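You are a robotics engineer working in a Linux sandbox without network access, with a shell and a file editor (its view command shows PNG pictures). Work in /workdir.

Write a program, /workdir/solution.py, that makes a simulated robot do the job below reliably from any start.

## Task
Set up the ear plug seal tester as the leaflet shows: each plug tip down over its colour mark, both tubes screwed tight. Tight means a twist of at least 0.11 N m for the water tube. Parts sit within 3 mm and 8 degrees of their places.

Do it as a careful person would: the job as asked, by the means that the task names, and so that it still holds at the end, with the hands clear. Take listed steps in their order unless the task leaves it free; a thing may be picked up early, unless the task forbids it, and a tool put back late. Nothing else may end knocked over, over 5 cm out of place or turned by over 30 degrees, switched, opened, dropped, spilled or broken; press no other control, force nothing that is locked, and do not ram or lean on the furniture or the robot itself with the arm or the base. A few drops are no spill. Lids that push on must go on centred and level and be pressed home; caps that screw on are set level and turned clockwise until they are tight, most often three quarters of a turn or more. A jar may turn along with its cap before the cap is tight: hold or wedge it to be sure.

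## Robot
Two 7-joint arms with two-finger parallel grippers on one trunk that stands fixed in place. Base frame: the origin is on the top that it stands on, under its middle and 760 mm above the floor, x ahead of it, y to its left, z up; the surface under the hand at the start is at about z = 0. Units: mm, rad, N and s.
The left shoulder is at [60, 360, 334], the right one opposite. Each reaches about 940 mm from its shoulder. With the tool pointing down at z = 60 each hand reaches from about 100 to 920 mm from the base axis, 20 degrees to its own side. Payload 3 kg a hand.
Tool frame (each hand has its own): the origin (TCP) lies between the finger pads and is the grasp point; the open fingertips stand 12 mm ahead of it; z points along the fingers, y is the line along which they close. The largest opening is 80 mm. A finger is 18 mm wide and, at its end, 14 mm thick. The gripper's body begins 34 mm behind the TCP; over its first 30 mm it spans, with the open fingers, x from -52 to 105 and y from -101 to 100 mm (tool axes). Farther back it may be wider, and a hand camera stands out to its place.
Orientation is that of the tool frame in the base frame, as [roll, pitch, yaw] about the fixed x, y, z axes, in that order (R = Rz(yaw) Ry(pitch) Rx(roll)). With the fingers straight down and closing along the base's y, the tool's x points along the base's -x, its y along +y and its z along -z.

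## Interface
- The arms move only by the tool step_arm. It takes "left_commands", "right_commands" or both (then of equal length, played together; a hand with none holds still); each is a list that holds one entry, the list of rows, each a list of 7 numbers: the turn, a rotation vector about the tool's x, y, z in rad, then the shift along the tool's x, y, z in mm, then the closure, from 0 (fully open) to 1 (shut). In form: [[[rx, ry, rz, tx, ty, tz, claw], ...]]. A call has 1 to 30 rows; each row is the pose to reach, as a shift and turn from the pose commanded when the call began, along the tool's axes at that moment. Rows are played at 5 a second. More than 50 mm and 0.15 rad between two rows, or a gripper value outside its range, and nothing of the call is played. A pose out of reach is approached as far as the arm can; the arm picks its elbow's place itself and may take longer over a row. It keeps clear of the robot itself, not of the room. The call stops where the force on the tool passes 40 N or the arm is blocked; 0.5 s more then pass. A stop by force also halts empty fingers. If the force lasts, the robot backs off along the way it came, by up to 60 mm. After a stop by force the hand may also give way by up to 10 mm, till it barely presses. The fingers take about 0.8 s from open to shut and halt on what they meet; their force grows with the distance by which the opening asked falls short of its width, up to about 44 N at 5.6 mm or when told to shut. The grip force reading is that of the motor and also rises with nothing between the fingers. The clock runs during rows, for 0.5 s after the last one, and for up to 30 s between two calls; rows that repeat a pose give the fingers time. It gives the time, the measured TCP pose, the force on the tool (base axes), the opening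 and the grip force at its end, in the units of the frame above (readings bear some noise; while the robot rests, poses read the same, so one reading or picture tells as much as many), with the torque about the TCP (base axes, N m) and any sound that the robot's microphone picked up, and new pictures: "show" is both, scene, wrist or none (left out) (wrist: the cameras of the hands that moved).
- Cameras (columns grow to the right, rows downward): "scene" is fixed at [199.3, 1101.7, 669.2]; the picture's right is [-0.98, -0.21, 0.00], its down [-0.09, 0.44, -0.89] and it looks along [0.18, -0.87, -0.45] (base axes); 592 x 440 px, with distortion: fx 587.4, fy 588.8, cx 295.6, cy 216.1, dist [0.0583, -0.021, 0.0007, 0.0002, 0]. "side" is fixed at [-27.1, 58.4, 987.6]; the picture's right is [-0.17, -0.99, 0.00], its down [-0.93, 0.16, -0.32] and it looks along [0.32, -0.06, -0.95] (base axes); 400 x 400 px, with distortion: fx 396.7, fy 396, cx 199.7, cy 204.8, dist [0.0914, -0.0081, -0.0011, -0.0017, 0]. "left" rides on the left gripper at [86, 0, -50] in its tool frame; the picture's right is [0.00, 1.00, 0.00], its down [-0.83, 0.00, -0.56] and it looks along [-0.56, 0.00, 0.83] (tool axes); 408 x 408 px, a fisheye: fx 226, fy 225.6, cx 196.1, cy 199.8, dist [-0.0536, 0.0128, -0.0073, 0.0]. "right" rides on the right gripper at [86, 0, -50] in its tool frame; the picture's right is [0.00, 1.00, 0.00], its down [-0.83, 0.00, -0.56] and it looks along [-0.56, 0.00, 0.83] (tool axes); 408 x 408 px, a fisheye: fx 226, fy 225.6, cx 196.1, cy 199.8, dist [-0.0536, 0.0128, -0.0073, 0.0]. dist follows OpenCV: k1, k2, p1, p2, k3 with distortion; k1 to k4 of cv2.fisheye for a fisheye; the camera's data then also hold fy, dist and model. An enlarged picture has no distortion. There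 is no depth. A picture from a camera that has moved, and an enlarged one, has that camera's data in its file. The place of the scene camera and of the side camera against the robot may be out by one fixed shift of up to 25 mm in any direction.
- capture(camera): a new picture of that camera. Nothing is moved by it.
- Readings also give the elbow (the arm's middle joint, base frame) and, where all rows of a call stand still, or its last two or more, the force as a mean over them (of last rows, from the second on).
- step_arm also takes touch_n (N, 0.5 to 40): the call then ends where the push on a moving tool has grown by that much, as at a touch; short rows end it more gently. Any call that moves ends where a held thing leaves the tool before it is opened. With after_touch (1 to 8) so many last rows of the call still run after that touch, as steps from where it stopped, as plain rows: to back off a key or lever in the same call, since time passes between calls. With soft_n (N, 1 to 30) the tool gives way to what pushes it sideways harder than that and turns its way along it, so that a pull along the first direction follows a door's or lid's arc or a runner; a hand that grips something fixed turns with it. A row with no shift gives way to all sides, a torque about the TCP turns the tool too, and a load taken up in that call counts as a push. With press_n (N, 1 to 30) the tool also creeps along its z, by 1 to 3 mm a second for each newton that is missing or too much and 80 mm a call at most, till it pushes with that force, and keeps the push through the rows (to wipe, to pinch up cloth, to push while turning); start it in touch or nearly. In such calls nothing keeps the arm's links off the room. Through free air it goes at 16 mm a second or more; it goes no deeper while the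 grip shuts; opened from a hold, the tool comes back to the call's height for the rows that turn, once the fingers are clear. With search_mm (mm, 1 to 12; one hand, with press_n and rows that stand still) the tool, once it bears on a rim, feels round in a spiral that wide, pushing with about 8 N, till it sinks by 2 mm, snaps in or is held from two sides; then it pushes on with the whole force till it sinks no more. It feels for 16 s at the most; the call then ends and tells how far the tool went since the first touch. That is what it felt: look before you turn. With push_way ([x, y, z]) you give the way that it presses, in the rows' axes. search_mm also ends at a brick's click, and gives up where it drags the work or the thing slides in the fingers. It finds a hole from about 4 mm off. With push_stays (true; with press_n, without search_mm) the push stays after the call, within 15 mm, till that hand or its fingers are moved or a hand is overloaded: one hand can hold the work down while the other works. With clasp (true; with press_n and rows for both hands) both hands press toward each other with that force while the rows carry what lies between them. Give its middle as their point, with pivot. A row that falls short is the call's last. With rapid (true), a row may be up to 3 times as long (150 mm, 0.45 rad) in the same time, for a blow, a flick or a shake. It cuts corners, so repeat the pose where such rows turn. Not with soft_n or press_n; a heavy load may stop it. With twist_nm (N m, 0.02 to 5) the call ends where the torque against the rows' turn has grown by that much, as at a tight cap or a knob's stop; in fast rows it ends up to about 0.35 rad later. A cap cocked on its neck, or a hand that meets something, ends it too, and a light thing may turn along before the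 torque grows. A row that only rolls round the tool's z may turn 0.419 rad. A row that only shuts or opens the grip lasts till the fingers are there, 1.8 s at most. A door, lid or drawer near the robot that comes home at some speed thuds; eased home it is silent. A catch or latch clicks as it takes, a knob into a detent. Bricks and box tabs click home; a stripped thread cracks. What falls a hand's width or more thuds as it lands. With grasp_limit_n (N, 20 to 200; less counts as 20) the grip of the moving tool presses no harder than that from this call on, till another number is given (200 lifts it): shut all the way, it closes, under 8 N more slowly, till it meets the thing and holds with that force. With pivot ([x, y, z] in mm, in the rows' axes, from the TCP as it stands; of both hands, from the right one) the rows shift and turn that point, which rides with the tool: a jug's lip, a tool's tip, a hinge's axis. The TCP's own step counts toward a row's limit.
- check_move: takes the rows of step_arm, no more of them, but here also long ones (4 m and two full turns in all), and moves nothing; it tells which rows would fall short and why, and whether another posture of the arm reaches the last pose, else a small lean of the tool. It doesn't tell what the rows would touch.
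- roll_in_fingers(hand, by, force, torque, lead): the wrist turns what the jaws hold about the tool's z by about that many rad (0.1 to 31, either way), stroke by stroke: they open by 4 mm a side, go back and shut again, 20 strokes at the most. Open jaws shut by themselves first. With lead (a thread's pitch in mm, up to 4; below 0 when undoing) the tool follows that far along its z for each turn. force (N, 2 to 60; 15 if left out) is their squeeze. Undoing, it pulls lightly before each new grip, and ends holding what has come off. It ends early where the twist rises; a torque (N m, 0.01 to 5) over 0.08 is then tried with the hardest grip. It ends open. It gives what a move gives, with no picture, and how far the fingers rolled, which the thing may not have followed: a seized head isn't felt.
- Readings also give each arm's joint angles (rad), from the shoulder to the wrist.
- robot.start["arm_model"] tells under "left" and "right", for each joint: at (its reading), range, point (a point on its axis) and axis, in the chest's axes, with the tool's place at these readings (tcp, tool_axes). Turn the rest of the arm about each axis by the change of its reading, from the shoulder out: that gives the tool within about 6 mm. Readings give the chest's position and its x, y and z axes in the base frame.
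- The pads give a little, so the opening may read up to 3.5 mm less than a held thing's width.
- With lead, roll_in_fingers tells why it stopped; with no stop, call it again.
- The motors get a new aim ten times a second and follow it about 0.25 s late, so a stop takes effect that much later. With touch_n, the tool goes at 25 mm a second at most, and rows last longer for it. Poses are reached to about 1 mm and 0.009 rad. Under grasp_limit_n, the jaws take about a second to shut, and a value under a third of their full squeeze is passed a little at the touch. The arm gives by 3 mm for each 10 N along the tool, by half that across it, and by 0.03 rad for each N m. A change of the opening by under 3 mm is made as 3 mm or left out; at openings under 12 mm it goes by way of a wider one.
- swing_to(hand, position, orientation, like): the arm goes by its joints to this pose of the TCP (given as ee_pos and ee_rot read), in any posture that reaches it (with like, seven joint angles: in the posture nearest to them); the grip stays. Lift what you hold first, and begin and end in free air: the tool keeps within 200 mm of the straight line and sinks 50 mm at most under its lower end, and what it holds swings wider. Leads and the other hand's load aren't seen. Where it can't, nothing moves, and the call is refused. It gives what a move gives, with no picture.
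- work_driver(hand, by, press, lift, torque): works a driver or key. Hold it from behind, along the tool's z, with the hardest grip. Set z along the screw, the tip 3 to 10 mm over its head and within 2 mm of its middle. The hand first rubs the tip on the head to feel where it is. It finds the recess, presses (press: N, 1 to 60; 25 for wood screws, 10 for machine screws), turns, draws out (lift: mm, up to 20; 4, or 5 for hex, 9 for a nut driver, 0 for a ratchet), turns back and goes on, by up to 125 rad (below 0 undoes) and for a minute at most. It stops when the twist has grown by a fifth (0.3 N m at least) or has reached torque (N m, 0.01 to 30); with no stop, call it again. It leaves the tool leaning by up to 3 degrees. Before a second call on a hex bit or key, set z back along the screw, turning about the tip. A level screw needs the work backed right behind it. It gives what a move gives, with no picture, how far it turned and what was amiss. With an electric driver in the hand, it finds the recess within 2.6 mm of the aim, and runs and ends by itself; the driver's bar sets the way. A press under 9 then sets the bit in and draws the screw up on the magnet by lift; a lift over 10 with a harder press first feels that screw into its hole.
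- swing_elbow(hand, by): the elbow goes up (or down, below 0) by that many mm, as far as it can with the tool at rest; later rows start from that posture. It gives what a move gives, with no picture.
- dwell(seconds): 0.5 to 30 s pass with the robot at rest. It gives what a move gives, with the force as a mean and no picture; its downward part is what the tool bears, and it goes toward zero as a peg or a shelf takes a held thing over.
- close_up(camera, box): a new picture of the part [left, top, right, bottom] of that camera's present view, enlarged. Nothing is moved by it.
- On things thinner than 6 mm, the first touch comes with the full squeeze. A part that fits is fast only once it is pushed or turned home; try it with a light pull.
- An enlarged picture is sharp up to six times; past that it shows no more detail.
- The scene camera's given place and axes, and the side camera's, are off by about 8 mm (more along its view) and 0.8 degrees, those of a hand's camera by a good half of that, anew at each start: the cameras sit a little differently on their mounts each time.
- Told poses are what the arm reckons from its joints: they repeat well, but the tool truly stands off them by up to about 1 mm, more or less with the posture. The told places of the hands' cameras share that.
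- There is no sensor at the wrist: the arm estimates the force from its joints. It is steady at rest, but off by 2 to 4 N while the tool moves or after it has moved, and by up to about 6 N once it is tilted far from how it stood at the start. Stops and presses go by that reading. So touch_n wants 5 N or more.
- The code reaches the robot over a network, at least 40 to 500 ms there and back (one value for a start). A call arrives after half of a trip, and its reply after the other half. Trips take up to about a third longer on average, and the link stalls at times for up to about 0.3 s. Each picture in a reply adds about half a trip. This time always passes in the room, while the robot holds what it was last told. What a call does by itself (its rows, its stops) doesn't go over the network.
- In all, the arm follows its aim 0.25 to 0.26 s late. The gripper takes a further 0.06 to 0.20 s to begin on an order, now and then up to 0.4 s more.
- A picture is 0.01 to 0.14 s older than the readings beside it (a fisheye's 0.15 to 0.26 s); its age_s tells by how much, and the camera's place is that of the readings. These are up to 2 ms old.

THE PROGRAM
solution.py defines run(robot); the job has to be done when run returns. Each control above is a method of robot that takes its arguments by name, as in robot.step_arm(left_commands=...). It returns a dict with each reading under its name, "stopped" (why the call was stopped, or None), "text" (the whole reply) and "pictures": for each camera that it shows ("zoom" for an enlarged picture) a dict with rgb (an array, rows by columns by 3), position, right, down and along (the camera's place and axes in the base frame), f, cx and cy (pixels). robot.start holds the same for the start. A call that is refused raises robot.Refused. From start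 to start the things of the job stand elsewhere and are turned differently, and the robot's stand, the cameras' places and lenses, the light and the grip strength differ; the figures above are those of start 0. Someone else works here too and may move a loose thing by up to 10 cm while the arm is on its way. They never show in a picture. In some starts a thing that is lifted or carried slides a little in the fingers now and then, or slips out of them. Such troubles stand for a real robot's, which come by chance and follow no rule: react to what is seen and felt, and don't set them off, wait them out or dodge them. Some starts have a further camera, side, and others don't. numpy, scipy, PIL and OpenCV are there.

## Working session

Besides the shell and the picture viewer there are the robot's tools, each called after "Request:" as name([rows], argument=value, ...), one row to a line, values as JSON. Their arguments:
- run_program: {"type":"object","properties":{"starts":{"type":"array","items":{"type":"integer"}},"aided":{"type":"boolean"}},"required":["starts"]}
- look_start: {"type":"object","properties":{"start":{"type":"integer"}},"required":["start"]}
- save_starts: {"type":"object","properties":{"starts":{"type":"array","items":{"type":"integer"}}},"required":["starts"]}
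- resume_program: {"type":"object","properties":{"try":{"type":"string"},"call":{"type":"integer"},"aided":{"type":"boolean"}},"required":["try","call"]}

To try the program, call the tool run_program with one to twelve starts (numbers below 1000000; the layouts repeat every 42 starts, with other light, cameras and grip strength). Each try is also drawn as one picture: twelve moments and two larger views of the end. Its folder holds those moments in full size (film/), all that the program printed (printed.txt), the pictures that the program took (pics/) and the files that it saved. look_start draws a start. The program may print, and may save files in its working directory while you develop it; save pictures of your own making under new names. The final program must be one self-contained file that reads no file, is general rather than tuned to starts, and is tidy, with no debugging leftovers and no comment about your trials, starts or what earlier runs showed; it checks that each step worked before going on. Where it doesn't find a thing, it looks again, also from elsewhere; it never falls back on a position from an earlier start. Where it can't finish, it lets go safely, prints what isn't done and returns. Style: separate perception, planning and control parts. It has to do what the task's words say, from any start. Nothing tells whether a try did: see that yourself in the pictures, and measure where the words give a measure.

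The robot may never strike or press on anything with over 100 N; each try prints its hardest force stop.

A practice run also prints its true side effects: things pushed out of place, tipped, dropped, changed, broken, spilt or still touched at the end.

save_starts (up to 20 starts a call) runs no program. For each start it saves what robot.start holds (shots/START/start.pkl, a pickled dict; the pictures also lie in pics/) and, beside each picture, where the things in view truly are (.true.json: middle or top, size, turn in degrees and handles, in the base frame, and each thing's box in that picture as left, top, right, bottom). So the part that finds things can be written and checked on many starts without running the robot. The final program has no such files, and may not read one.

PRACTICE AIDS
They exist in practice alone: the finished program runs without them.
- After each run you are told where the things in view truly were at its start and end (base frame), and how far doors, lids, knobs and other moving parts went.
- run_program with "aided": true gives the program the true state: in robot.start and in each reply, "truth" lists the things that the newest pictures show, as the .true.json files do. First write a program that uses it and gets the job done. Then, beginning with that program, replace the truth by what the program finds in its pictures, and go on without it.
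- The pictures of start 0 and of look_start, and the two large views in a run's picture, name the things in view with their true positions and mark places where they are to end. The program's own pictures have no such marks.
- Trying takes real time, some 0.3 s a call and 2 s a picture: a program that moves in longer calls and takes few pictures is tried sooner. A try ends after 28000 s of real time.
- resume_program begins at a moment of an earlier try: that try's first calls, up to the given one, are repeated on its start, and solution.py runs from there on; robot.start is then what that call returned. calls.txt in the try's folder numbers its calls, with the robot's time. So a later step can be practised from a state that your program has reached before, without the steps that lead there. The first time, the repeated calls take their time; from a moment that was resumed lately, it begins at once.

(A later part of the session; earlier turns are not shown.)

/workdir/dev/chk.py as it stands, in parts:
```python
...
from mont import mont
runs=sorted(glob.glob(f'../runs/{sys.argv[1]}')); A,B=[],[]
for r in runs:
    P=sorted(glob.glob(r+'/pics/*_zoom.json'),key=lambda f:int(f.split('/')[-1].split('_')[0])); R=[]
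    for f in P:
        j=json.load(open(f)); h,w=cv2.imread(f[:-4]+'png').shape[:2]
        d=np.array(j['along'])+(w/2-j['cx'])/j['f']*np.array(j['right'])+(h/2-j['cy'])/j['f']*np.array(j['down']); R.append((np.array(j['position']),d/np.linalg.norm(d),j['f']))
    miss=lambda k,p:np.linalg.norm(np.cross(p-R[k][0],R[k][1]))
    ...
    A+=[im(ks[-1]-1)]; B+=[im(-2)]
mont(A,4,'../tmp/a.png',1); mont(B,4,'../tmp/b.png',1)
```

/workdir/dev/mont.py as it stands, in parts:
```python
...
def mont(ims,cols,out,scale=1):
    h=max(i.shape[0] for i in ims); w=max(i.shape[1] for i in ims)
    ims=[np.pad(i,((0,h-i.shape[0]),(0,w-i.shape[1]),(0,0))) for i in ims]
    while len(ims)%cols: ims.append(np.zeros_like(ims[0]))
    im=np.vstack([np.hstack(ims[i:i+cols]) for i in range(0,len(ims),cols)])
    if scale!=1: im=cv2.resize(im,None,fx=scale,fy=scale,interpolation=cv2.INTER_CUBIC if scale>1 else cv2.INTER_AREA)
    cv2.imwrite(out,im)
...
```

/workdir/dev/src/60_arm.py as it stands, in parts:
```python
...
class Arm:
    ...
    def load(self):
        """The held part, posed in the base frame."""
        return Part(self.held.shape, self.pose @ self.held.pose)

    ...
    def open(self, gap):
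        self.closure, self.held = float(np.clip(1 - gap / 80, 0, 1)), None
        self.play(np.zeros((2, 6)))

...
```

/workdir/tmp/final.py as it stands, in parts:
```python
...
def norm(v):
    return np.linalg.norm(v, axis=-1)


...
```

```bash
cd /workdir/dev && cat src/70_job.py
```

```text
class Crew:
    """Moves the two arms about the scene, one at a time, while the other rests out of the way."""

    def __init__(self, robot):
        link = Link(robot)
        self.arms = [Arm(link, "left"), Arm(link, "right")]
        self.pedestals = [solid for arm in self.arms for solid in arm.chain.pedestal()]
        self.scene = Scene(shift([*SEARCH_CENTRE, BOARD_LEVEL]))

    def other(self, arm):
        return self.arms[arm is self.arms[0]]

    def space(self, arm, other_joints, solids, cramped=False):
        """What an arm keeps clear of; a cramped space does with smaller safety margins."""
        other = self.other(arm)
        hand = [solid.moved(other.chain.tool(other_joints)) for solid in other.body()]
        solids = [solid.padded(-cramped * min(solid.pad, 3)) for solid in solids]
        solids += [solid.padded(SELF_CLEARANCE - cramped * (8 if solid.rounded else 26)) for solid in self.pedestals]
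        return Space(solids, other.chain.solids(other_joints) + hand)

    def admits(self, arm, pose, opening):
        """Close to its pedestals, the robot itself is asked whether it lets a hand take a pose."""
        gap = Space(self.pedestals, floor=-np.inf).clearance(hand_solids(opening), pose[None], 40.0)[0]
        return gap > SELF_CLEARANCE + 5 or arm.can_reach(pose, opening)

    def router(self, arm):
        return Router(arm.chain, self.space(arm, self.other(arm).joints, self.scene.solids() + [CLUTTER]), arm.body())

    def clear(self, arm):
        """Lifts the hand, and what it holds, out of the clutter; where it cannot rise, it first backs out a little."""
        for retreat in (0, 30, 30):
            if raised(arm.pose, arm.body(), 0)[2, 3] < arm.pose[2, 3] + 4:
                return
            if retreat:
                arm.move(arm.pose @ shift(-retreat * Z), pace=6)
            arm.move(raised(arm.pose, arm.body(), 0))

    def withdraw(self, arm):
        """Frees a hand that may be among things, and takes it up out of the clutter."""
        if arm.closure == 1:
            arm.open(arm.gap + 12)
        if arm.pose[2, 3] < 180:
            arm.move(arm.pose @ shift(-45 * Z), pace=8)
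        self.clear(arm)

    def swing(self, arm, goal, pose=None):
        """Swings to a posture leg by leg, with a new route where a leg is refused or ends in another posture."""
        self.clear(arm)
        barred = []
        for _ in range(6):
            route = self.router(arm).route(arm.joints, goal, barred)
            if route is None:
                break
            for index, leg in enumerate(zip(route, route[1:]), 2):
                try:
                    if not arm.swing(leg[1], pose if index == len(route) else None):
                        raise Setback("the arm was stopped on its way")
                except Refusal:
                    barred.append(np.array(leg))
                    break
                if index == len(route):
                    return
                if np.abs(arm.joints - leg[1])[[1, 3, 4, 5]].max() > 0.3:
                    break
        raise Setback("the arm found no clear way")

    def park(self, arm):
        if norm(spot(arm.pose) - spot(arm.chain.tool(arm.rest))) > 20:
            self.swing(arm, arm.rest)

    def travel(self, arm, pose, like):
        """Brings the tool to rest at a pose over the clutter, in a posture like the one given."""
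        self.park(self.other(arm))
        goal = arm.chain.follow(like, pose)
        if goal is None:
            goal, _ = self.router(arm).posture(pose, like)
        if goal is None:
            raise Setback("the arm does not reach")
        self.swing(arm, goal, pose)
        arm.move(pose)

    def view(self, arm, target, distance, yaw, tilt, aside):
        """Points an arm's camera at a target, from as near the given side as it can; returns whether it could."""
        self.park(self.other(arm))
        router = self.router(arm)
        for change in (0, 0.25, -0.25, 0.5, -0.5):
            pose = viewpoint(target, distance, yaw + change, tilt, aside)
            posture, strain = router.posture(pose, arm.joints)
            if strain < 4 and router.space.clearance(router.body, pose[None])[0] > 15:
                self.travel(arm, pose, posture)
                return True
        return False


class Scout:
    """Takes the hand cameras to where they can see, and keeps the scene up to date."""

    def __init__(self, crew):
        self.crew, self.refuted = crew, []

    def stations(self, arms):
        """Visits places from which a camera looks straight down; yields the arm and the point under it."""
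        for (x, y, yaw), arm in itertools.product(STATIONS, arms):
            below = spot(self.crew.scene.bench, [x, y * arm.sign, -BOARD_LEVEL])
            if self.crew.view(arm, below, 380, yaw * arm.sign, 0.598, 0):
                yield arm, below

    def find_stand(self, arm):
        """A picture of the stand and its pose in it."""
        for _ in self.stations([arm]):
            for offset in (0 * X, 140 * Y, -140 * Y, 120 * X):
                point = spot(self.crew.scene.stand) + offset
                picture = arm.look_round(point + 30 * Z, 135)
                stand = seek(STAND, shift(point) @ resting_poses(STAND), [picture], 90)
                if stand.score > 0.45 and Match(STAND, stand.pose, picture, 1).share > 0.8:
                    return picture, stand.pose
        raise Setback("the stand is nowhere to be seen")

    def calibrate(self, arm):
        """Measures the camera's mount from several views of the stand; returns the colours of the stand's marks."""
        sightings = [self.find_stand(arm)]
        for yaw, tilt in ((0, 0.1), (-1.3, 0.5), (-2.6, 0.35)):
            stand = Part(STAND, levelled(sightings[0][1], BOARD_LEVEL))
            if self.crew.view(arm, stand.middle, 230, yaw * arm.sign, tilt, 0.12):
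                picture = arm.look_at(stand, 4)
                sightings.append((picture, seek(STAND, stand.pose[None], [picture], 15).pose))
        correction, pose = calibrate(sightings, BOARD_LEVEL)
        ratings = [rating(STAND, p.pose @ inverse(correction) @ inverse(p.pose) @ pose, p) for p, _ in sightings]
        if len(ratings) < 3 or min(ratings) < 0.4:
            raise Setback("the views of the stand do not agree")
        arm.mount, self.crew.scene = arm.mount @ correction, Scene(pose)
        return mark_colours(*sightings[1])

    def confirm(self, arm, guess, blinds):
        """The part that an enlarged picture shows at a guess, rated lower if it is unlikely or was wrong before."""
        scene = self.crew.scene
        picture = arm.look_at(guess, 10, blinds)
        part = locate(guess, [picture], scene, 8)
        wrong = sum(p.shape is part.shape and norm(p.middle - part.middle) < 15 for p in self.refuted)
        part.score *= 0.8 ** wrong * credibility(part, picture, scene.tester() + scene.loose)
        return part

    def survey(self, shapes, known):
        """Looks the bench over, from more and more places, till it is sure of a part for each of the shapes."""
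        scene = self.crew.scene
        scene.loose, doubtful, missing = list(known), [], list(shapes)
        stations = self.stations(sorted(self.crew.arms, key=lambda arm: arm.pose[2, 3]))
        while missing and (station := next(stations, None)):
            arm, below = station
            blinds = [solid for part in scene.tester()[1:] + scene.loose for solid in part.solids()]
            blinds += scene.room + self.crew.pedestals
            tiles = [arm.look_round(below + [x, y, 0], 120, blinds) for x in (-165, 0, 165) for y in (-165, 0, 165)]
            for shape in (DECK, TUBE, CANAL, *PLUGS.values(), CUP):
                for guess in candidates(shape, tiles, scene)[:4] if shape in missing else []:
                    if shape not in missing or guess.score < 0.8 * FAINT:
                        break
                    part = self.confirm(arm, guess, blinds)
                    (scene.loose if part.is_sure else doubtful).append(part)
                    if part.is_sure:
                        missing.remove(shape)
                        for hiding in [blinds] + [tile.blinds for tile in tiles]:
                            hiding += part.solids()
        for part in sorted(doubtful, key=lambda part: -part.score):
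            apart = all(norm(part.middle - other.middle) > 20 for other in scene.loose)
            if part.shape in missing and part.score > FAINT and apart:
                missing.remove(part.shape)
                scene.loose.append(part)

    def look_again(self, arm, part, earlier):
        """A loose part, measured anew from where the hand is, and the pictures taken of it so far."""
        scene = self.crew.scene
        pictures = earlier + [arm.look_at(part, 10, scene.room + blinds_of(scene.tester() + scene.loose))]
        found = locate(part, pictures, scene, 12)
        unmoved = norm(found.middle - part.middle) < 2.5 and angle_between(found.axis, part.axis) < 0.2
        if found.score < (0.8 * FAINT if unmoved else 0.77 * part.shape.sure):
            self.refuted.append(part)
            raise Setback(f"the {part.shape.name} is no longer where it was")
        return found, pictures

    def look_in_hand(self, arm):
        part = arm.load()
        found = locate_held(part, arm.look_at(part, 7, blinds_of(self.crew.scene.tester())), arm.pose)
        if found.score < FAINT:
            raise Setback(f"the {part.shape.name} sits in the fingers in an unknown way")
        arm.held = Part(part.shape, inverse(arm.pose) @ found.pose)

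    def look_at_tester(self, arm, seat=None, reach=8.0):
        """Measures where the tester is, past what may be at a seat; returns whether it was seen."""
        scene = self.crew.scene
        mark = [part for part in scene.tester() if not part.shape.is_round][-1]
        over = [part for part in scene.tester() if part.middle[2] > mark.middle[2]]
        blinds = blinds_of(over + ([arm.load()] if arm.held else [scene.seated(seat)]))
        poses = turn(Z, np.arange(-reach, reach + 1, 4) / 90, mark.middle) @ mark.pose
        pictures = [arm.look_at(mark, reach / 2, blinds)]
        found = likeliest([best_fit(mark.shape, [mark.pose], pictures, doubt=LEVEL),
                           seek(mark.shape, poses, pictures, reach, doubt=LEVEL)])
        if found.is_sure:
            scene.stand = levelled(found.pose @ inverse(mark.pose) @ scene.stand, BOARD_LEVEL)
        return found.is_sure

    def look_at_seat(self, arm, seat):
        """The part that is seen at a seat; a plug or a canal that isn't home may have keeled over there."""
        scene = self.crew.scene
        part = scene.seated(seat)
        blinds = blinds_of([other for other in scene.tester() if norm(other.middle - part.middle) > 1])
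        found = locate_seated(part, arm.look_at(part, 9, blinds))
        if part.shape in (CUP, DECK, TUBE) or is_home(found, part.pose):
            return found
        return likeliest([found, locate(found, [arm.look_at(part, 16, blinds)], scene, 12)])

    def inspect(self, seat):
        """Finds the tester again, from high up if it has been moved, and returns the part seen at a seat."""
        scene = self.crew.scene
        arm = min(self.crew.arms, key=lambda arm: arm.pose[2, 3])
        for _ in itertools.chain([None], (self.look_at_tester(arm, seat, 120) for _ in self.stations([arm]))):
            if self.crew.view(arm, scene.seated(seat).middle, 220, 0, 0.1, 0) and self.look_at_tester(arm, seat):
                return self.look_at_seat(arm, seat)
        raise Setback("the tester is nowhere to be seen")


class Fitter:
    """Takes the parts one by one and fits them to the tester."""

    def __init__(self, robot):
        self.crew = Crew(robot)
        self.scout, self.shunned, self.trying = Scout(self.crew), [], None
        self.seats = leaflet_steps(PLUGS)

    @property
    def scene(self):
        return self.crew.scene

    def open_seats(self):
        return [seat for seat in self.seats if seat not in self.scene.filled]

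    def planner(self, arm, part, cramped):
        space = self.crew.space(arm, self.crew.other(arm).rest, self.scene.solids(but=part), cramped)
        admits, spins = functools.partial(self.crew.admits, arm), around(96 if cramped else 24)
        return Planner(part, arm.chain, arm.joints, space, self.shunned, admits, spins)

    def plan(self, parts, seat, arms):
        """The arm, the part and the plan that bring a part nearer to a seat most easily."""
        best, limit = None, 36
        for cramped in (False, True):
            planners = {(arm, part): self.planner(arm, part, cramped) for arm in arms for part in parts}
            tiers = [(price, goals, part) for part in parts for price, goals in goal_tiers(part, seat, self.scene)]
            for price, goals, part in sorted(tiers, key=lambda tier: tier[0]):
                goals = list(goals) if price < limit else []
                for arm in arms:
                    if plan := planners[arm, part].plan(goals, price, limit):
                        best, limit = (arm, part, plan), plan.cost
            if best and (cramped or len(self.shunned) < 2):
                return best
        raise Setback(f"no {seat.shape.name} was found within reach")

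    def feel_to(self, arm, pose):
        """Goes to a pose that should be in free air, ready to stop at a touch."""
        free = arm.move(pose, pace=5, touch_n=7)
        if norm(spot(arm.pose) - spot(pose)) > (4.5 if free else 2.5):
            raise Setback("the arm fell short" if free else "the hand touched something on its way")

    def close_in(self, arm, part, seat, plan):
        """Brings the open fingers round a part, measuring it and planning anew on the way."""
        for _ in range(4):
            self.trying = plan.pick.pose
            self.crew.clear(arm)
            arm.open(plan.pick.opening)
            self.crew.travel(arm, raised(plan.pick.near, arm.body(), 45), plan.pick.joints)
            seen, pictures = self.scout.look_again(arm, part, [])
            self.feel_to(arm, shift(seen.middle - part.middle) @ plan.pick.near)
            part, _ = self.scout.look_again(arm, seen, pictures)
            plan = self.plan([part], seat, [arm])[2]
            if is_close(arm.pose, plan.pick.near, 20, 0.3):
                arm.open(plan.pick.opening)
                arm.move(plan.pick.near)
                self.feel_to(arm, plan.pick.pose)
                return plan
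        raise Setback(f"the hand could not line up with the {part.shape.name}")

    def take(self, arm, shape, plan):
        """Grips a part; one that is only to be laid down elsewhere may sit askew between the fingers."""
        if not arm.shut(plan.grip.width, 200 if shape in (DECK, TUBE) else 30, 9 * (plan.goal[2, 2] < 0.5)):
            raise Setback(f"the fingers missed the {shape.name}")
        arm.hold(Part(shape, plan.pick.pose @ inverse(plan.grip.pose)), spot(plan.pick.pose))

    def carry(self, arm, plan, height):
        """Brings the held part to a height over its goal, and returns that goal as it is seen from there."""
        self.trying, is_deck = plan.place.pose, arm.held.shape is DECK
        offset = inverse(self.scene.stand) @ plan.goal
        arm.rise(12, pace=6)
        top = raised(shift(height * Z) @ plan.place.pose, arm.body(), 25)
        self.crew.travel(arm, top @ shift(70 * is_deck * Y), plan.place.joints)
        if plan.on_tester and not self.scout.look_at_tester(arm):
            raise Setback("the tester is not where it was")
        hover = shift(height * Z) @ self.aim(arm, self.scene.stand @ offset)
        arm.move(shift(max((top - hover)[2, 3], 5) * Z) @ hover)
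        self.feel_to(arm, hover)
        if plan.on_tester and not is_deck:
            self.scout.look_at_tester(arm)
        return self.scene.stand @ offset

    def aim(self, arm, goal):
        """The tool pose that puts the part at its goal; for an upright one, by how it is seen to sit in the fingers."""
        if goal[2, 2] > 0.5:
            self.scout.look_in_hand(arm)
        end = over_goal(goal, arm.held, arm.pose)
        if Space(self.scene.solids()).clearance(hand_solids(arm.gap), end[None])[0] < -2:
            raise Setback(f"the {arm.held.shape.name} has shifted too far in the fingers")
        return end

    def lower(self, arm, goal, height):
        """Lines the held part up at a height over its goal and lowers it till it touches."""
        end = self.aim(arm, goal)
        arm.move(shift(height * Z) @ end)
        arm.move(shift(-2 * Z) @ end, pace=2, touch_n=6)

    def press_in(self, arm, seat, goal, **options):
        """Presses the held part down, harder if it sticks half way in; returns how far over its goal it stays."""
        short = (arm.press(seat.force, **options) @ arm.held.pose - goal)[2, 3]
        for force in (seat.force + 6, seat.force + 14):
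            if seat.thread + 1.5 < short < seat.depth - 4:
                short = (arm.press(force) @ arm.held.pose - goal)[2, 3]
        return short

    def insert(self, arm, seat, goal):
        """Lowers the held part into its seat, and feels for the opening if it keeps missing it."""
        for search in ({}, {}, {"search_mm": 3}, {"search_mm": 5}):
            self.lower(arm, goal, seat.depth + 3)
            short = self.press_in(arm, seat, goal, **search)
            if short < seat.thread + 2.3:
                return
            arm.rise(seat.depth + 6 - short, pace=5)
        raise Setback(f"the {seat.shape.name} does not go into its place")

    def screw_tight(self, arm, goal):
        """Turns a water tube down its thread, stroke by stroke, till it is proved tight.

        The grip is light, so that the fingers slip before the whole tester turns; it grows if a proof fails.
        """
        bottom, grip = (goal @ inverse(arm.held.pose))[2, 3], 20
        screw = np.array([0, 0, 1, 0, 0, THREAD_PITCH / (2 * np.pi)])
        for strokes in range(14):
            self.wind_back(arm, goal)
            self.grip_tube(arm, grip)
            stroke = np.linspace(0, arm.roll_range()[1] - PROOF_STEPS * PROOF_TURN, 31)[1:]
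            snug = not arm.play(np.outer(stroke, screw), twist_nm=SNUG)
            if (snug or strokes > 4) and arm.pose[2, 3] < bottom + 2:
                if self.prove_tight(arm, grip):
                    return
                grip += 4
        raise Setback("the water tube does not get tight")

    def wind_back(self, arm, goal):
        """Opens the fingers, turns the wrist back as far as it goes, and centres the hand on the water tube."""
        arm.open(44)
        back = arm.roll_range()[0]
        for _ in range(2):
            arm.play(np.outer(np.arange(1, 9) / 16, [0, 0, back, 0, 0, 0]))
        upright = swing(arm.pose[:3, 2], -Z, spot(arm.pose)) @ arm.pose
        arm.move(shift((spot(goal) - spot(upright)) * (X + Y)) @ upright)

    def grip_tube(self, arm, grip):
        if arm.closure < 1 and not arm.shut(34, grip):
            raise Setback("the water tube is not on its neck")

    def prove_tight(self, arm, grip):
        """Turns the tube on in small steps; returns whether it bore well over the twist asked twice in a row."""
        twists = [0.0]
        for _ in range(PROOF_STEPS):
            twists.append(self.measure_twist(arm, grip))
            if min(twists[-2:]) > 1.6 * TIGHT:
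                print(f"The water tube bore twists of {twists[-2]:.2f} and {twists[-1]:.2f} N m.")
                return True
        return False

    def measure_twist(self, arm, grip):
        """Turns the tube a little further and lets go; returns the twist that it bore, from the drop in torque."""
        self.grip_tube(arm, grip)
        arm.play(np.outer([0.25, 0.5, 0.75, 1, 1, 1], [0, 0, PROOF_TURN, 0, 0, 0]))
        loaded = arm.reading("torque")[2]
        arm.open(44)
        return loaded - arm.reading("torque")[2]

    def let_go(self, arm, approach):
        """Opens the fingers, at first only so far that a lying part comes to rest between them, and draws back."""
        if arm.held and arm.load().axis[2] < 0.5:
            arm.open(arm.gap + 4.5)
            arm.command("dwell", seconds=2.5)
        arm.open(approach.opening)
        arm.move(arm.pose @ shift(-approach.back * Z), pace=8)

    def put_back(self, arm, pick):
        self.crew.travel(arm, raised(pick.pose, arm.body(), 45), pick.joints)
        if arm.move(shift(20 * Z) @ pick.pose, pace=5, touch_n=6):
            arm.move(shift(-3 * Z) @ pick.pose, pace=2, touch_n=6)
        self.let_go(arm, pick)

    def stage(self, arm, seat, plan):
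        depth = seat.depth * plan.on_tester
        goal = self.carry(arm, plan, depth + 10)
        self.lower(arm, goal, depth + 5)
        self.let_go(arm, plan.place)
        self.scene.loose.append(Part(seat.shape, goal))
        if goal[2, 2] < 0.5:
            self.scene.awkward.append(drum(15, (0, 15), spot(plan.pick.pose)[:2]))

    def install(self, arm, seat, plan):
        goal = plan.goal
        if seat.shape not in (CANAL, TUBE) or not is_entered(arm.load(), seat, goal):
            goal = self.carry(arm, plan, seat.depth + 10)
            self.insert(arm, seat, goal)
        else:
            self.press_in(arm, seat, goal)
        if seat.thread:
            self.screw_tight(arm, goal)
        self.let_go(arm, plan.place)
        self.scout.look_at_tester(arm, seat)
        if not is_home(self.scout.look_at_seat(arm, seat), self.scene.seated(seat).pose):
            raise Setback(f"the {seat.shape.name} does not sit right")
        self.scene.filled.append(seat)
        self.shunned = []

    def transfer(self, seat):
        """Moves one part: onto its seat if it can be gripped for that, else to where it can."""
        parts = [part for part in self.scene.loose if part.shape is seat.shape]
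        at_seat = [part for part in parts if norm(part.middle - self.scene.seated(seat).middle) < 30]
        arm, part, plan = self.plan(at_seat or parts, seat, self.crew.arms)
        self.scene.loose.remove(part)
        plan = self.close_in(arm, part, seat, plan)
        self.take(arm, seat.shape, plan)
        try:
            (self.install if plan.final else self.stage)(arm, seat, plan)
        finally:
            if arm.held:
                self.put_back(arm, plan.pick)

    def take_stock(self):
        """Frees the hands, then finds the tester and the parts that are still to be fitted."""
        for arm in self.crew.arms:
            self.crew.withdraw(arm)
        fresh = [arm for arm in self.crew.arms if arm.mount is MOUNT]
        for arm in fresh:
            self.seats = leaflet_steps(self.scout.calibrate(arm))
        askew = [] if fresh else self.check_seats()
        missing = [seat.shape for seat in self.open_seats()]
        for part in askew:
            missing.remove(part.shape)
        self.scout.survey(missing, askew)

    def check_seats(self):
        """Looks at the seat filled last and at the next one; returns the parts that are there but not home."""
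        filled, askew = self.scene.filled, []
        for seat in filled[-1:] + self.open_seats()[:1]:
            part = self.scout.inspect(seat)
            home = is_home(part, self.scene.seated(seat).pose)
            if seat in filled and not home:
                filled.remove(seat)
            elif seat not in filled and home and not seat.thread:
                filled.append(seat)
            if seat not in filled and part.is_sure:
                askew.append(part)
        return askew

    def work(self):
        """Fills the seats in their order; takes stock anew after each setback, or a picture that can't be used."""
        for arm in self.crew.arms:
            arm.rise(max(0, 380 - arm.pose[2, 3]), pace=40)
        known, tries = False, collections.Counter()
        while self.open_seats() and tries[len(self.scene.filled)] < MOST_TRIES:
            tries[len(self.scene.filled)] += 1
            try:
                self.trying = None
                if not known:
                    self.take_stock()
                known = True
                self.transfer(self.open_seats()[0])
            except (Setback, ValueError, IndexError, cv2.error) as setback:
                print(f"Setback: {setback}.")
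                known = False
                self.shunned += [] if self.trying is None else [self.trying]

    def finish(self):
        for arm in sorted(self.crew.arms, key=lambda arm: arm.pose[2, 3]):
            try:
                self.crew.withdraw(arm)
                self.crew.park(arm)
            except Setback as setback:
                print(f"The {arm.side} arm is not at rest: {setback}.")
        undone = ", ".join(seat.shape.name for seat in self.open_seats())
        print(f"Not fitted: {undone}." if undone else "The tester is set up.")


def run(robot):
    fitter = Fitter(robot)
    try:
        fitter.work()
    finally:
        fitter.finish()
```

```bash
cd /workdir/dev && cat mont.py && cat > chk2.py <<'EOF'
import sys,glob,json,cv2,numpy as np
from mont import mont
runs=sorted(glob.glob(f'../runs/{sys.argv[1]}')); A=[]
for r in runs:
    P=sorted(glob.glob(r+'/pics/*_zoom.json'),key=lambda f:int(f.split('/')[-1].split('_')[0])); R=[]
    for f in P:
        j=json.load(open(f)); h,w=cv2.imread(f[:-4]+'png').shape[:2]
        d=np.array(j['along'])+(w/2-j['cx'])/j['f']*np.array(j['right'])+(h/2-j['cy'])/j['f']*np.array(j['down']); R.append((np.array(j['position']),d/np.linalg.norm(d),j['f'],w))
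    miss=lambda k,p:np.linalg.norm(np.cross(p-R[k][0],R[k][1]))
    span=lambda k,p:np.linalg.norm(p-R[k][0])*R[k][3]/R[k][2]
    o=min([np.array([x,y,0]) for x in (247,297) for y in (0,50)],key=lambda o:miss(-1,o+[0,-34,114])+miss(-2,o+[0,0,77]))
    print(r,o)
    for y in (34,-34):
        p=o+[0,y,38]
        ks=[k for k in range(len(R)) if miss(k,p)<10 and span(k,p)<130]
        print('  ',y,[(P[k].split('/')[-1][:3],round(miss(k,p),1),round(span(k,p)),round(R[k][0][2])) for k in ks])
EOF
python3 chk2.py '035_*'
```

```text
import sys,cv2,numpy as np
def mont(ims,cols,out,scale=1):
    h=max(i.shape[0] for i in ims); w=max(i.shape[1] for i in ims)
    ims=[np.pad(i,((0,h-i.shape[0]),(0,w-i.shape[1]),(0,0))) for i in ims]
    while len(ims)%cols: ims.append(np.zeros_like(ims[0]))
    im=np.vstack([np.hstack(ims[i:i+cols]) for i in range(0,len(ims),cols)])
    if scale!=1: im=cv2.resize(im,None,fx=scale,fy=scale,interpolation=cv2.INTER_CUBIC if scale>1 else cv2.INTER_AREA)
    cv2.imwrite(out,im)
if __name__=='__main__':
    ims=[]
    for f in sys.argv[4:]:
        i=cv2.imread(f); cv2.putText(i,f.split('/')[-1][:-4],(3,12),0,0.4,(0,255,255),1); ims.append(i)
    mont(ims,int(sys.argv[2]),sys.argv[1],float(sys.argv[3]))
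../runs/035_start117579 [297   0   0]
   34 [('113', np.float64(3.0), 78, 129)]
   -34 [('175', np.float64(1.5), 79, 129)]
../runs/035_start129167 [297   0   0]
   34 [('108', np.float64(9.9), 90, 135)]
   -34 [('146', np.float64(6.5), 86, 135)]
../runs/035_start139052 [297   0   0]
   34 [('100', np.float64(9.0), 90, 115), ('110', np.float64(5.6), 84, 133), ('131', np.float64(5.9), 77, 231)]
   -34 [('136', np.float64(6.2), 77, 230), ('226', np.float64(8.4), 89, 117), ('235', np.float64(3.4), 83, 134)]
../runs/035_start154974 [297   0   0]
   34 [('110', np.float64(8.7), 92, 134)]
   -34 [('277', np.float64(7.7), 99, 134)]
../runs/035_start382643 [297   0   0]
   34 [('108', np.float64(5.6), 91, 134)]
   -34 [('146', np.float64(6.9), 92, 135)]
../runs/035_start461011 [297   0   0]
   34 [('111', np.float64(7.5), 97, 134)]
   -34 []
../runs/035_start620488 [297   0   0]
   34 [('108', np.float64(2.9), 92, 134)]
   -34 [('175', np.float64(2.7), 87, 133)]
../runs/035_start643170 [297  50   0]
   34 [('098', np.float64(0.2), 81, 231), ('175', np.float64(3.6), 91, 134)]
   -34 [('277', np.float64(4.2), 92, 133)]
../runs/035_start748780 [297   0   0]
   34 [('107', np.float64(0.8), 88, 134)]
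   -34 [('141', np.float64(1.8), 87, 136)]
../runs/035_start768139 [297   0   0]
   34 [('202', np.float64(3.4), 83, 232), ('273', np.float64(9.1), 94, 134)]
   -34 [('307', np.float64(7.1), 94, 135)]
../runs/035_start802354 [297   0   0]
   34 [('139', np.float64(4.8), 88, 134), ('191', np.float64(4.0), 79, 231)]
   -34 [('195', np.float64(3.7), 79, 230), ('264', np.float64(3.2), 88, 136)]
../runs/035_start871385 [297  50   0]
   34 [('148', np.float64(1.0), 91, 134), ('210', np.float64(3.5), 80, 231)]
   -34 [('214', np.float64(3.2), 80, 231), ('293', np.float64(2.1), 90, 135)]
```

```bash
cd /workdir/dev && cat > chk2.py <<'EOF'
import sys,glob,json,cv2,numpy as np
from mont import mont
runs=sorted(glob.glob(f'../runs/{sys.argv[1]}')); A=[]
for r in runs:
    P=sorted(glob.glob(r+'/pics/*_zoom.json'),key=lambda f:int(f.split('/')[-1].split('_')[0])); R=[]
    for f in P:
        j=json.load(open(f)); h,w=cv2.imread(f[:-4]+'png').shape[:2]
        d=np.array(j['along'])+(w/2-j['cx'])/j['f']*np.array(j['right'])+(h/2-j['cy'])/j['f']*np.array(j['down']); R.append((np.array(j['position']),d/np.linalg.norm(d),j['f'],w))
    miss=lambda k,p:np.linalg.norm(np.cross(p-R[k][0],R[k][1]))
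    span=lambda k,p:np.linalg.norm(p-R[k][0])*R[k][3]/R[k][2]
    o=min([np.array([x,y,0]) for x in (247,297) for y in (0,50)],key=lambda o:miss(-1,o+[0,-34,114])+miss(-2,o+[0,0,77]))
    for y in (34,-34):
        p=o+[0,y,38]
        ks=[k for k in range(len(R)) if miss(k,p)<15 and span(k,p)<130 and R[k][0][2]<160]
        k=ks[-1]
        i=cv2.imread(P[k][:-4]+'png'); cv2.putText(i,f"{r.split('start')[1]} y{y} #{P[k].split('/')[-1][:3]}",(3,18),0,0.6,(0,255,255),1,cv2.LINE_AA); A.append(i)
mont(A[:12],4,'../tmp/a.png',1); mont(A[12:],4,'../tmp/c.png',1)
EOF
python3 chk2.py '035_*'
```

```text
(no output)
```

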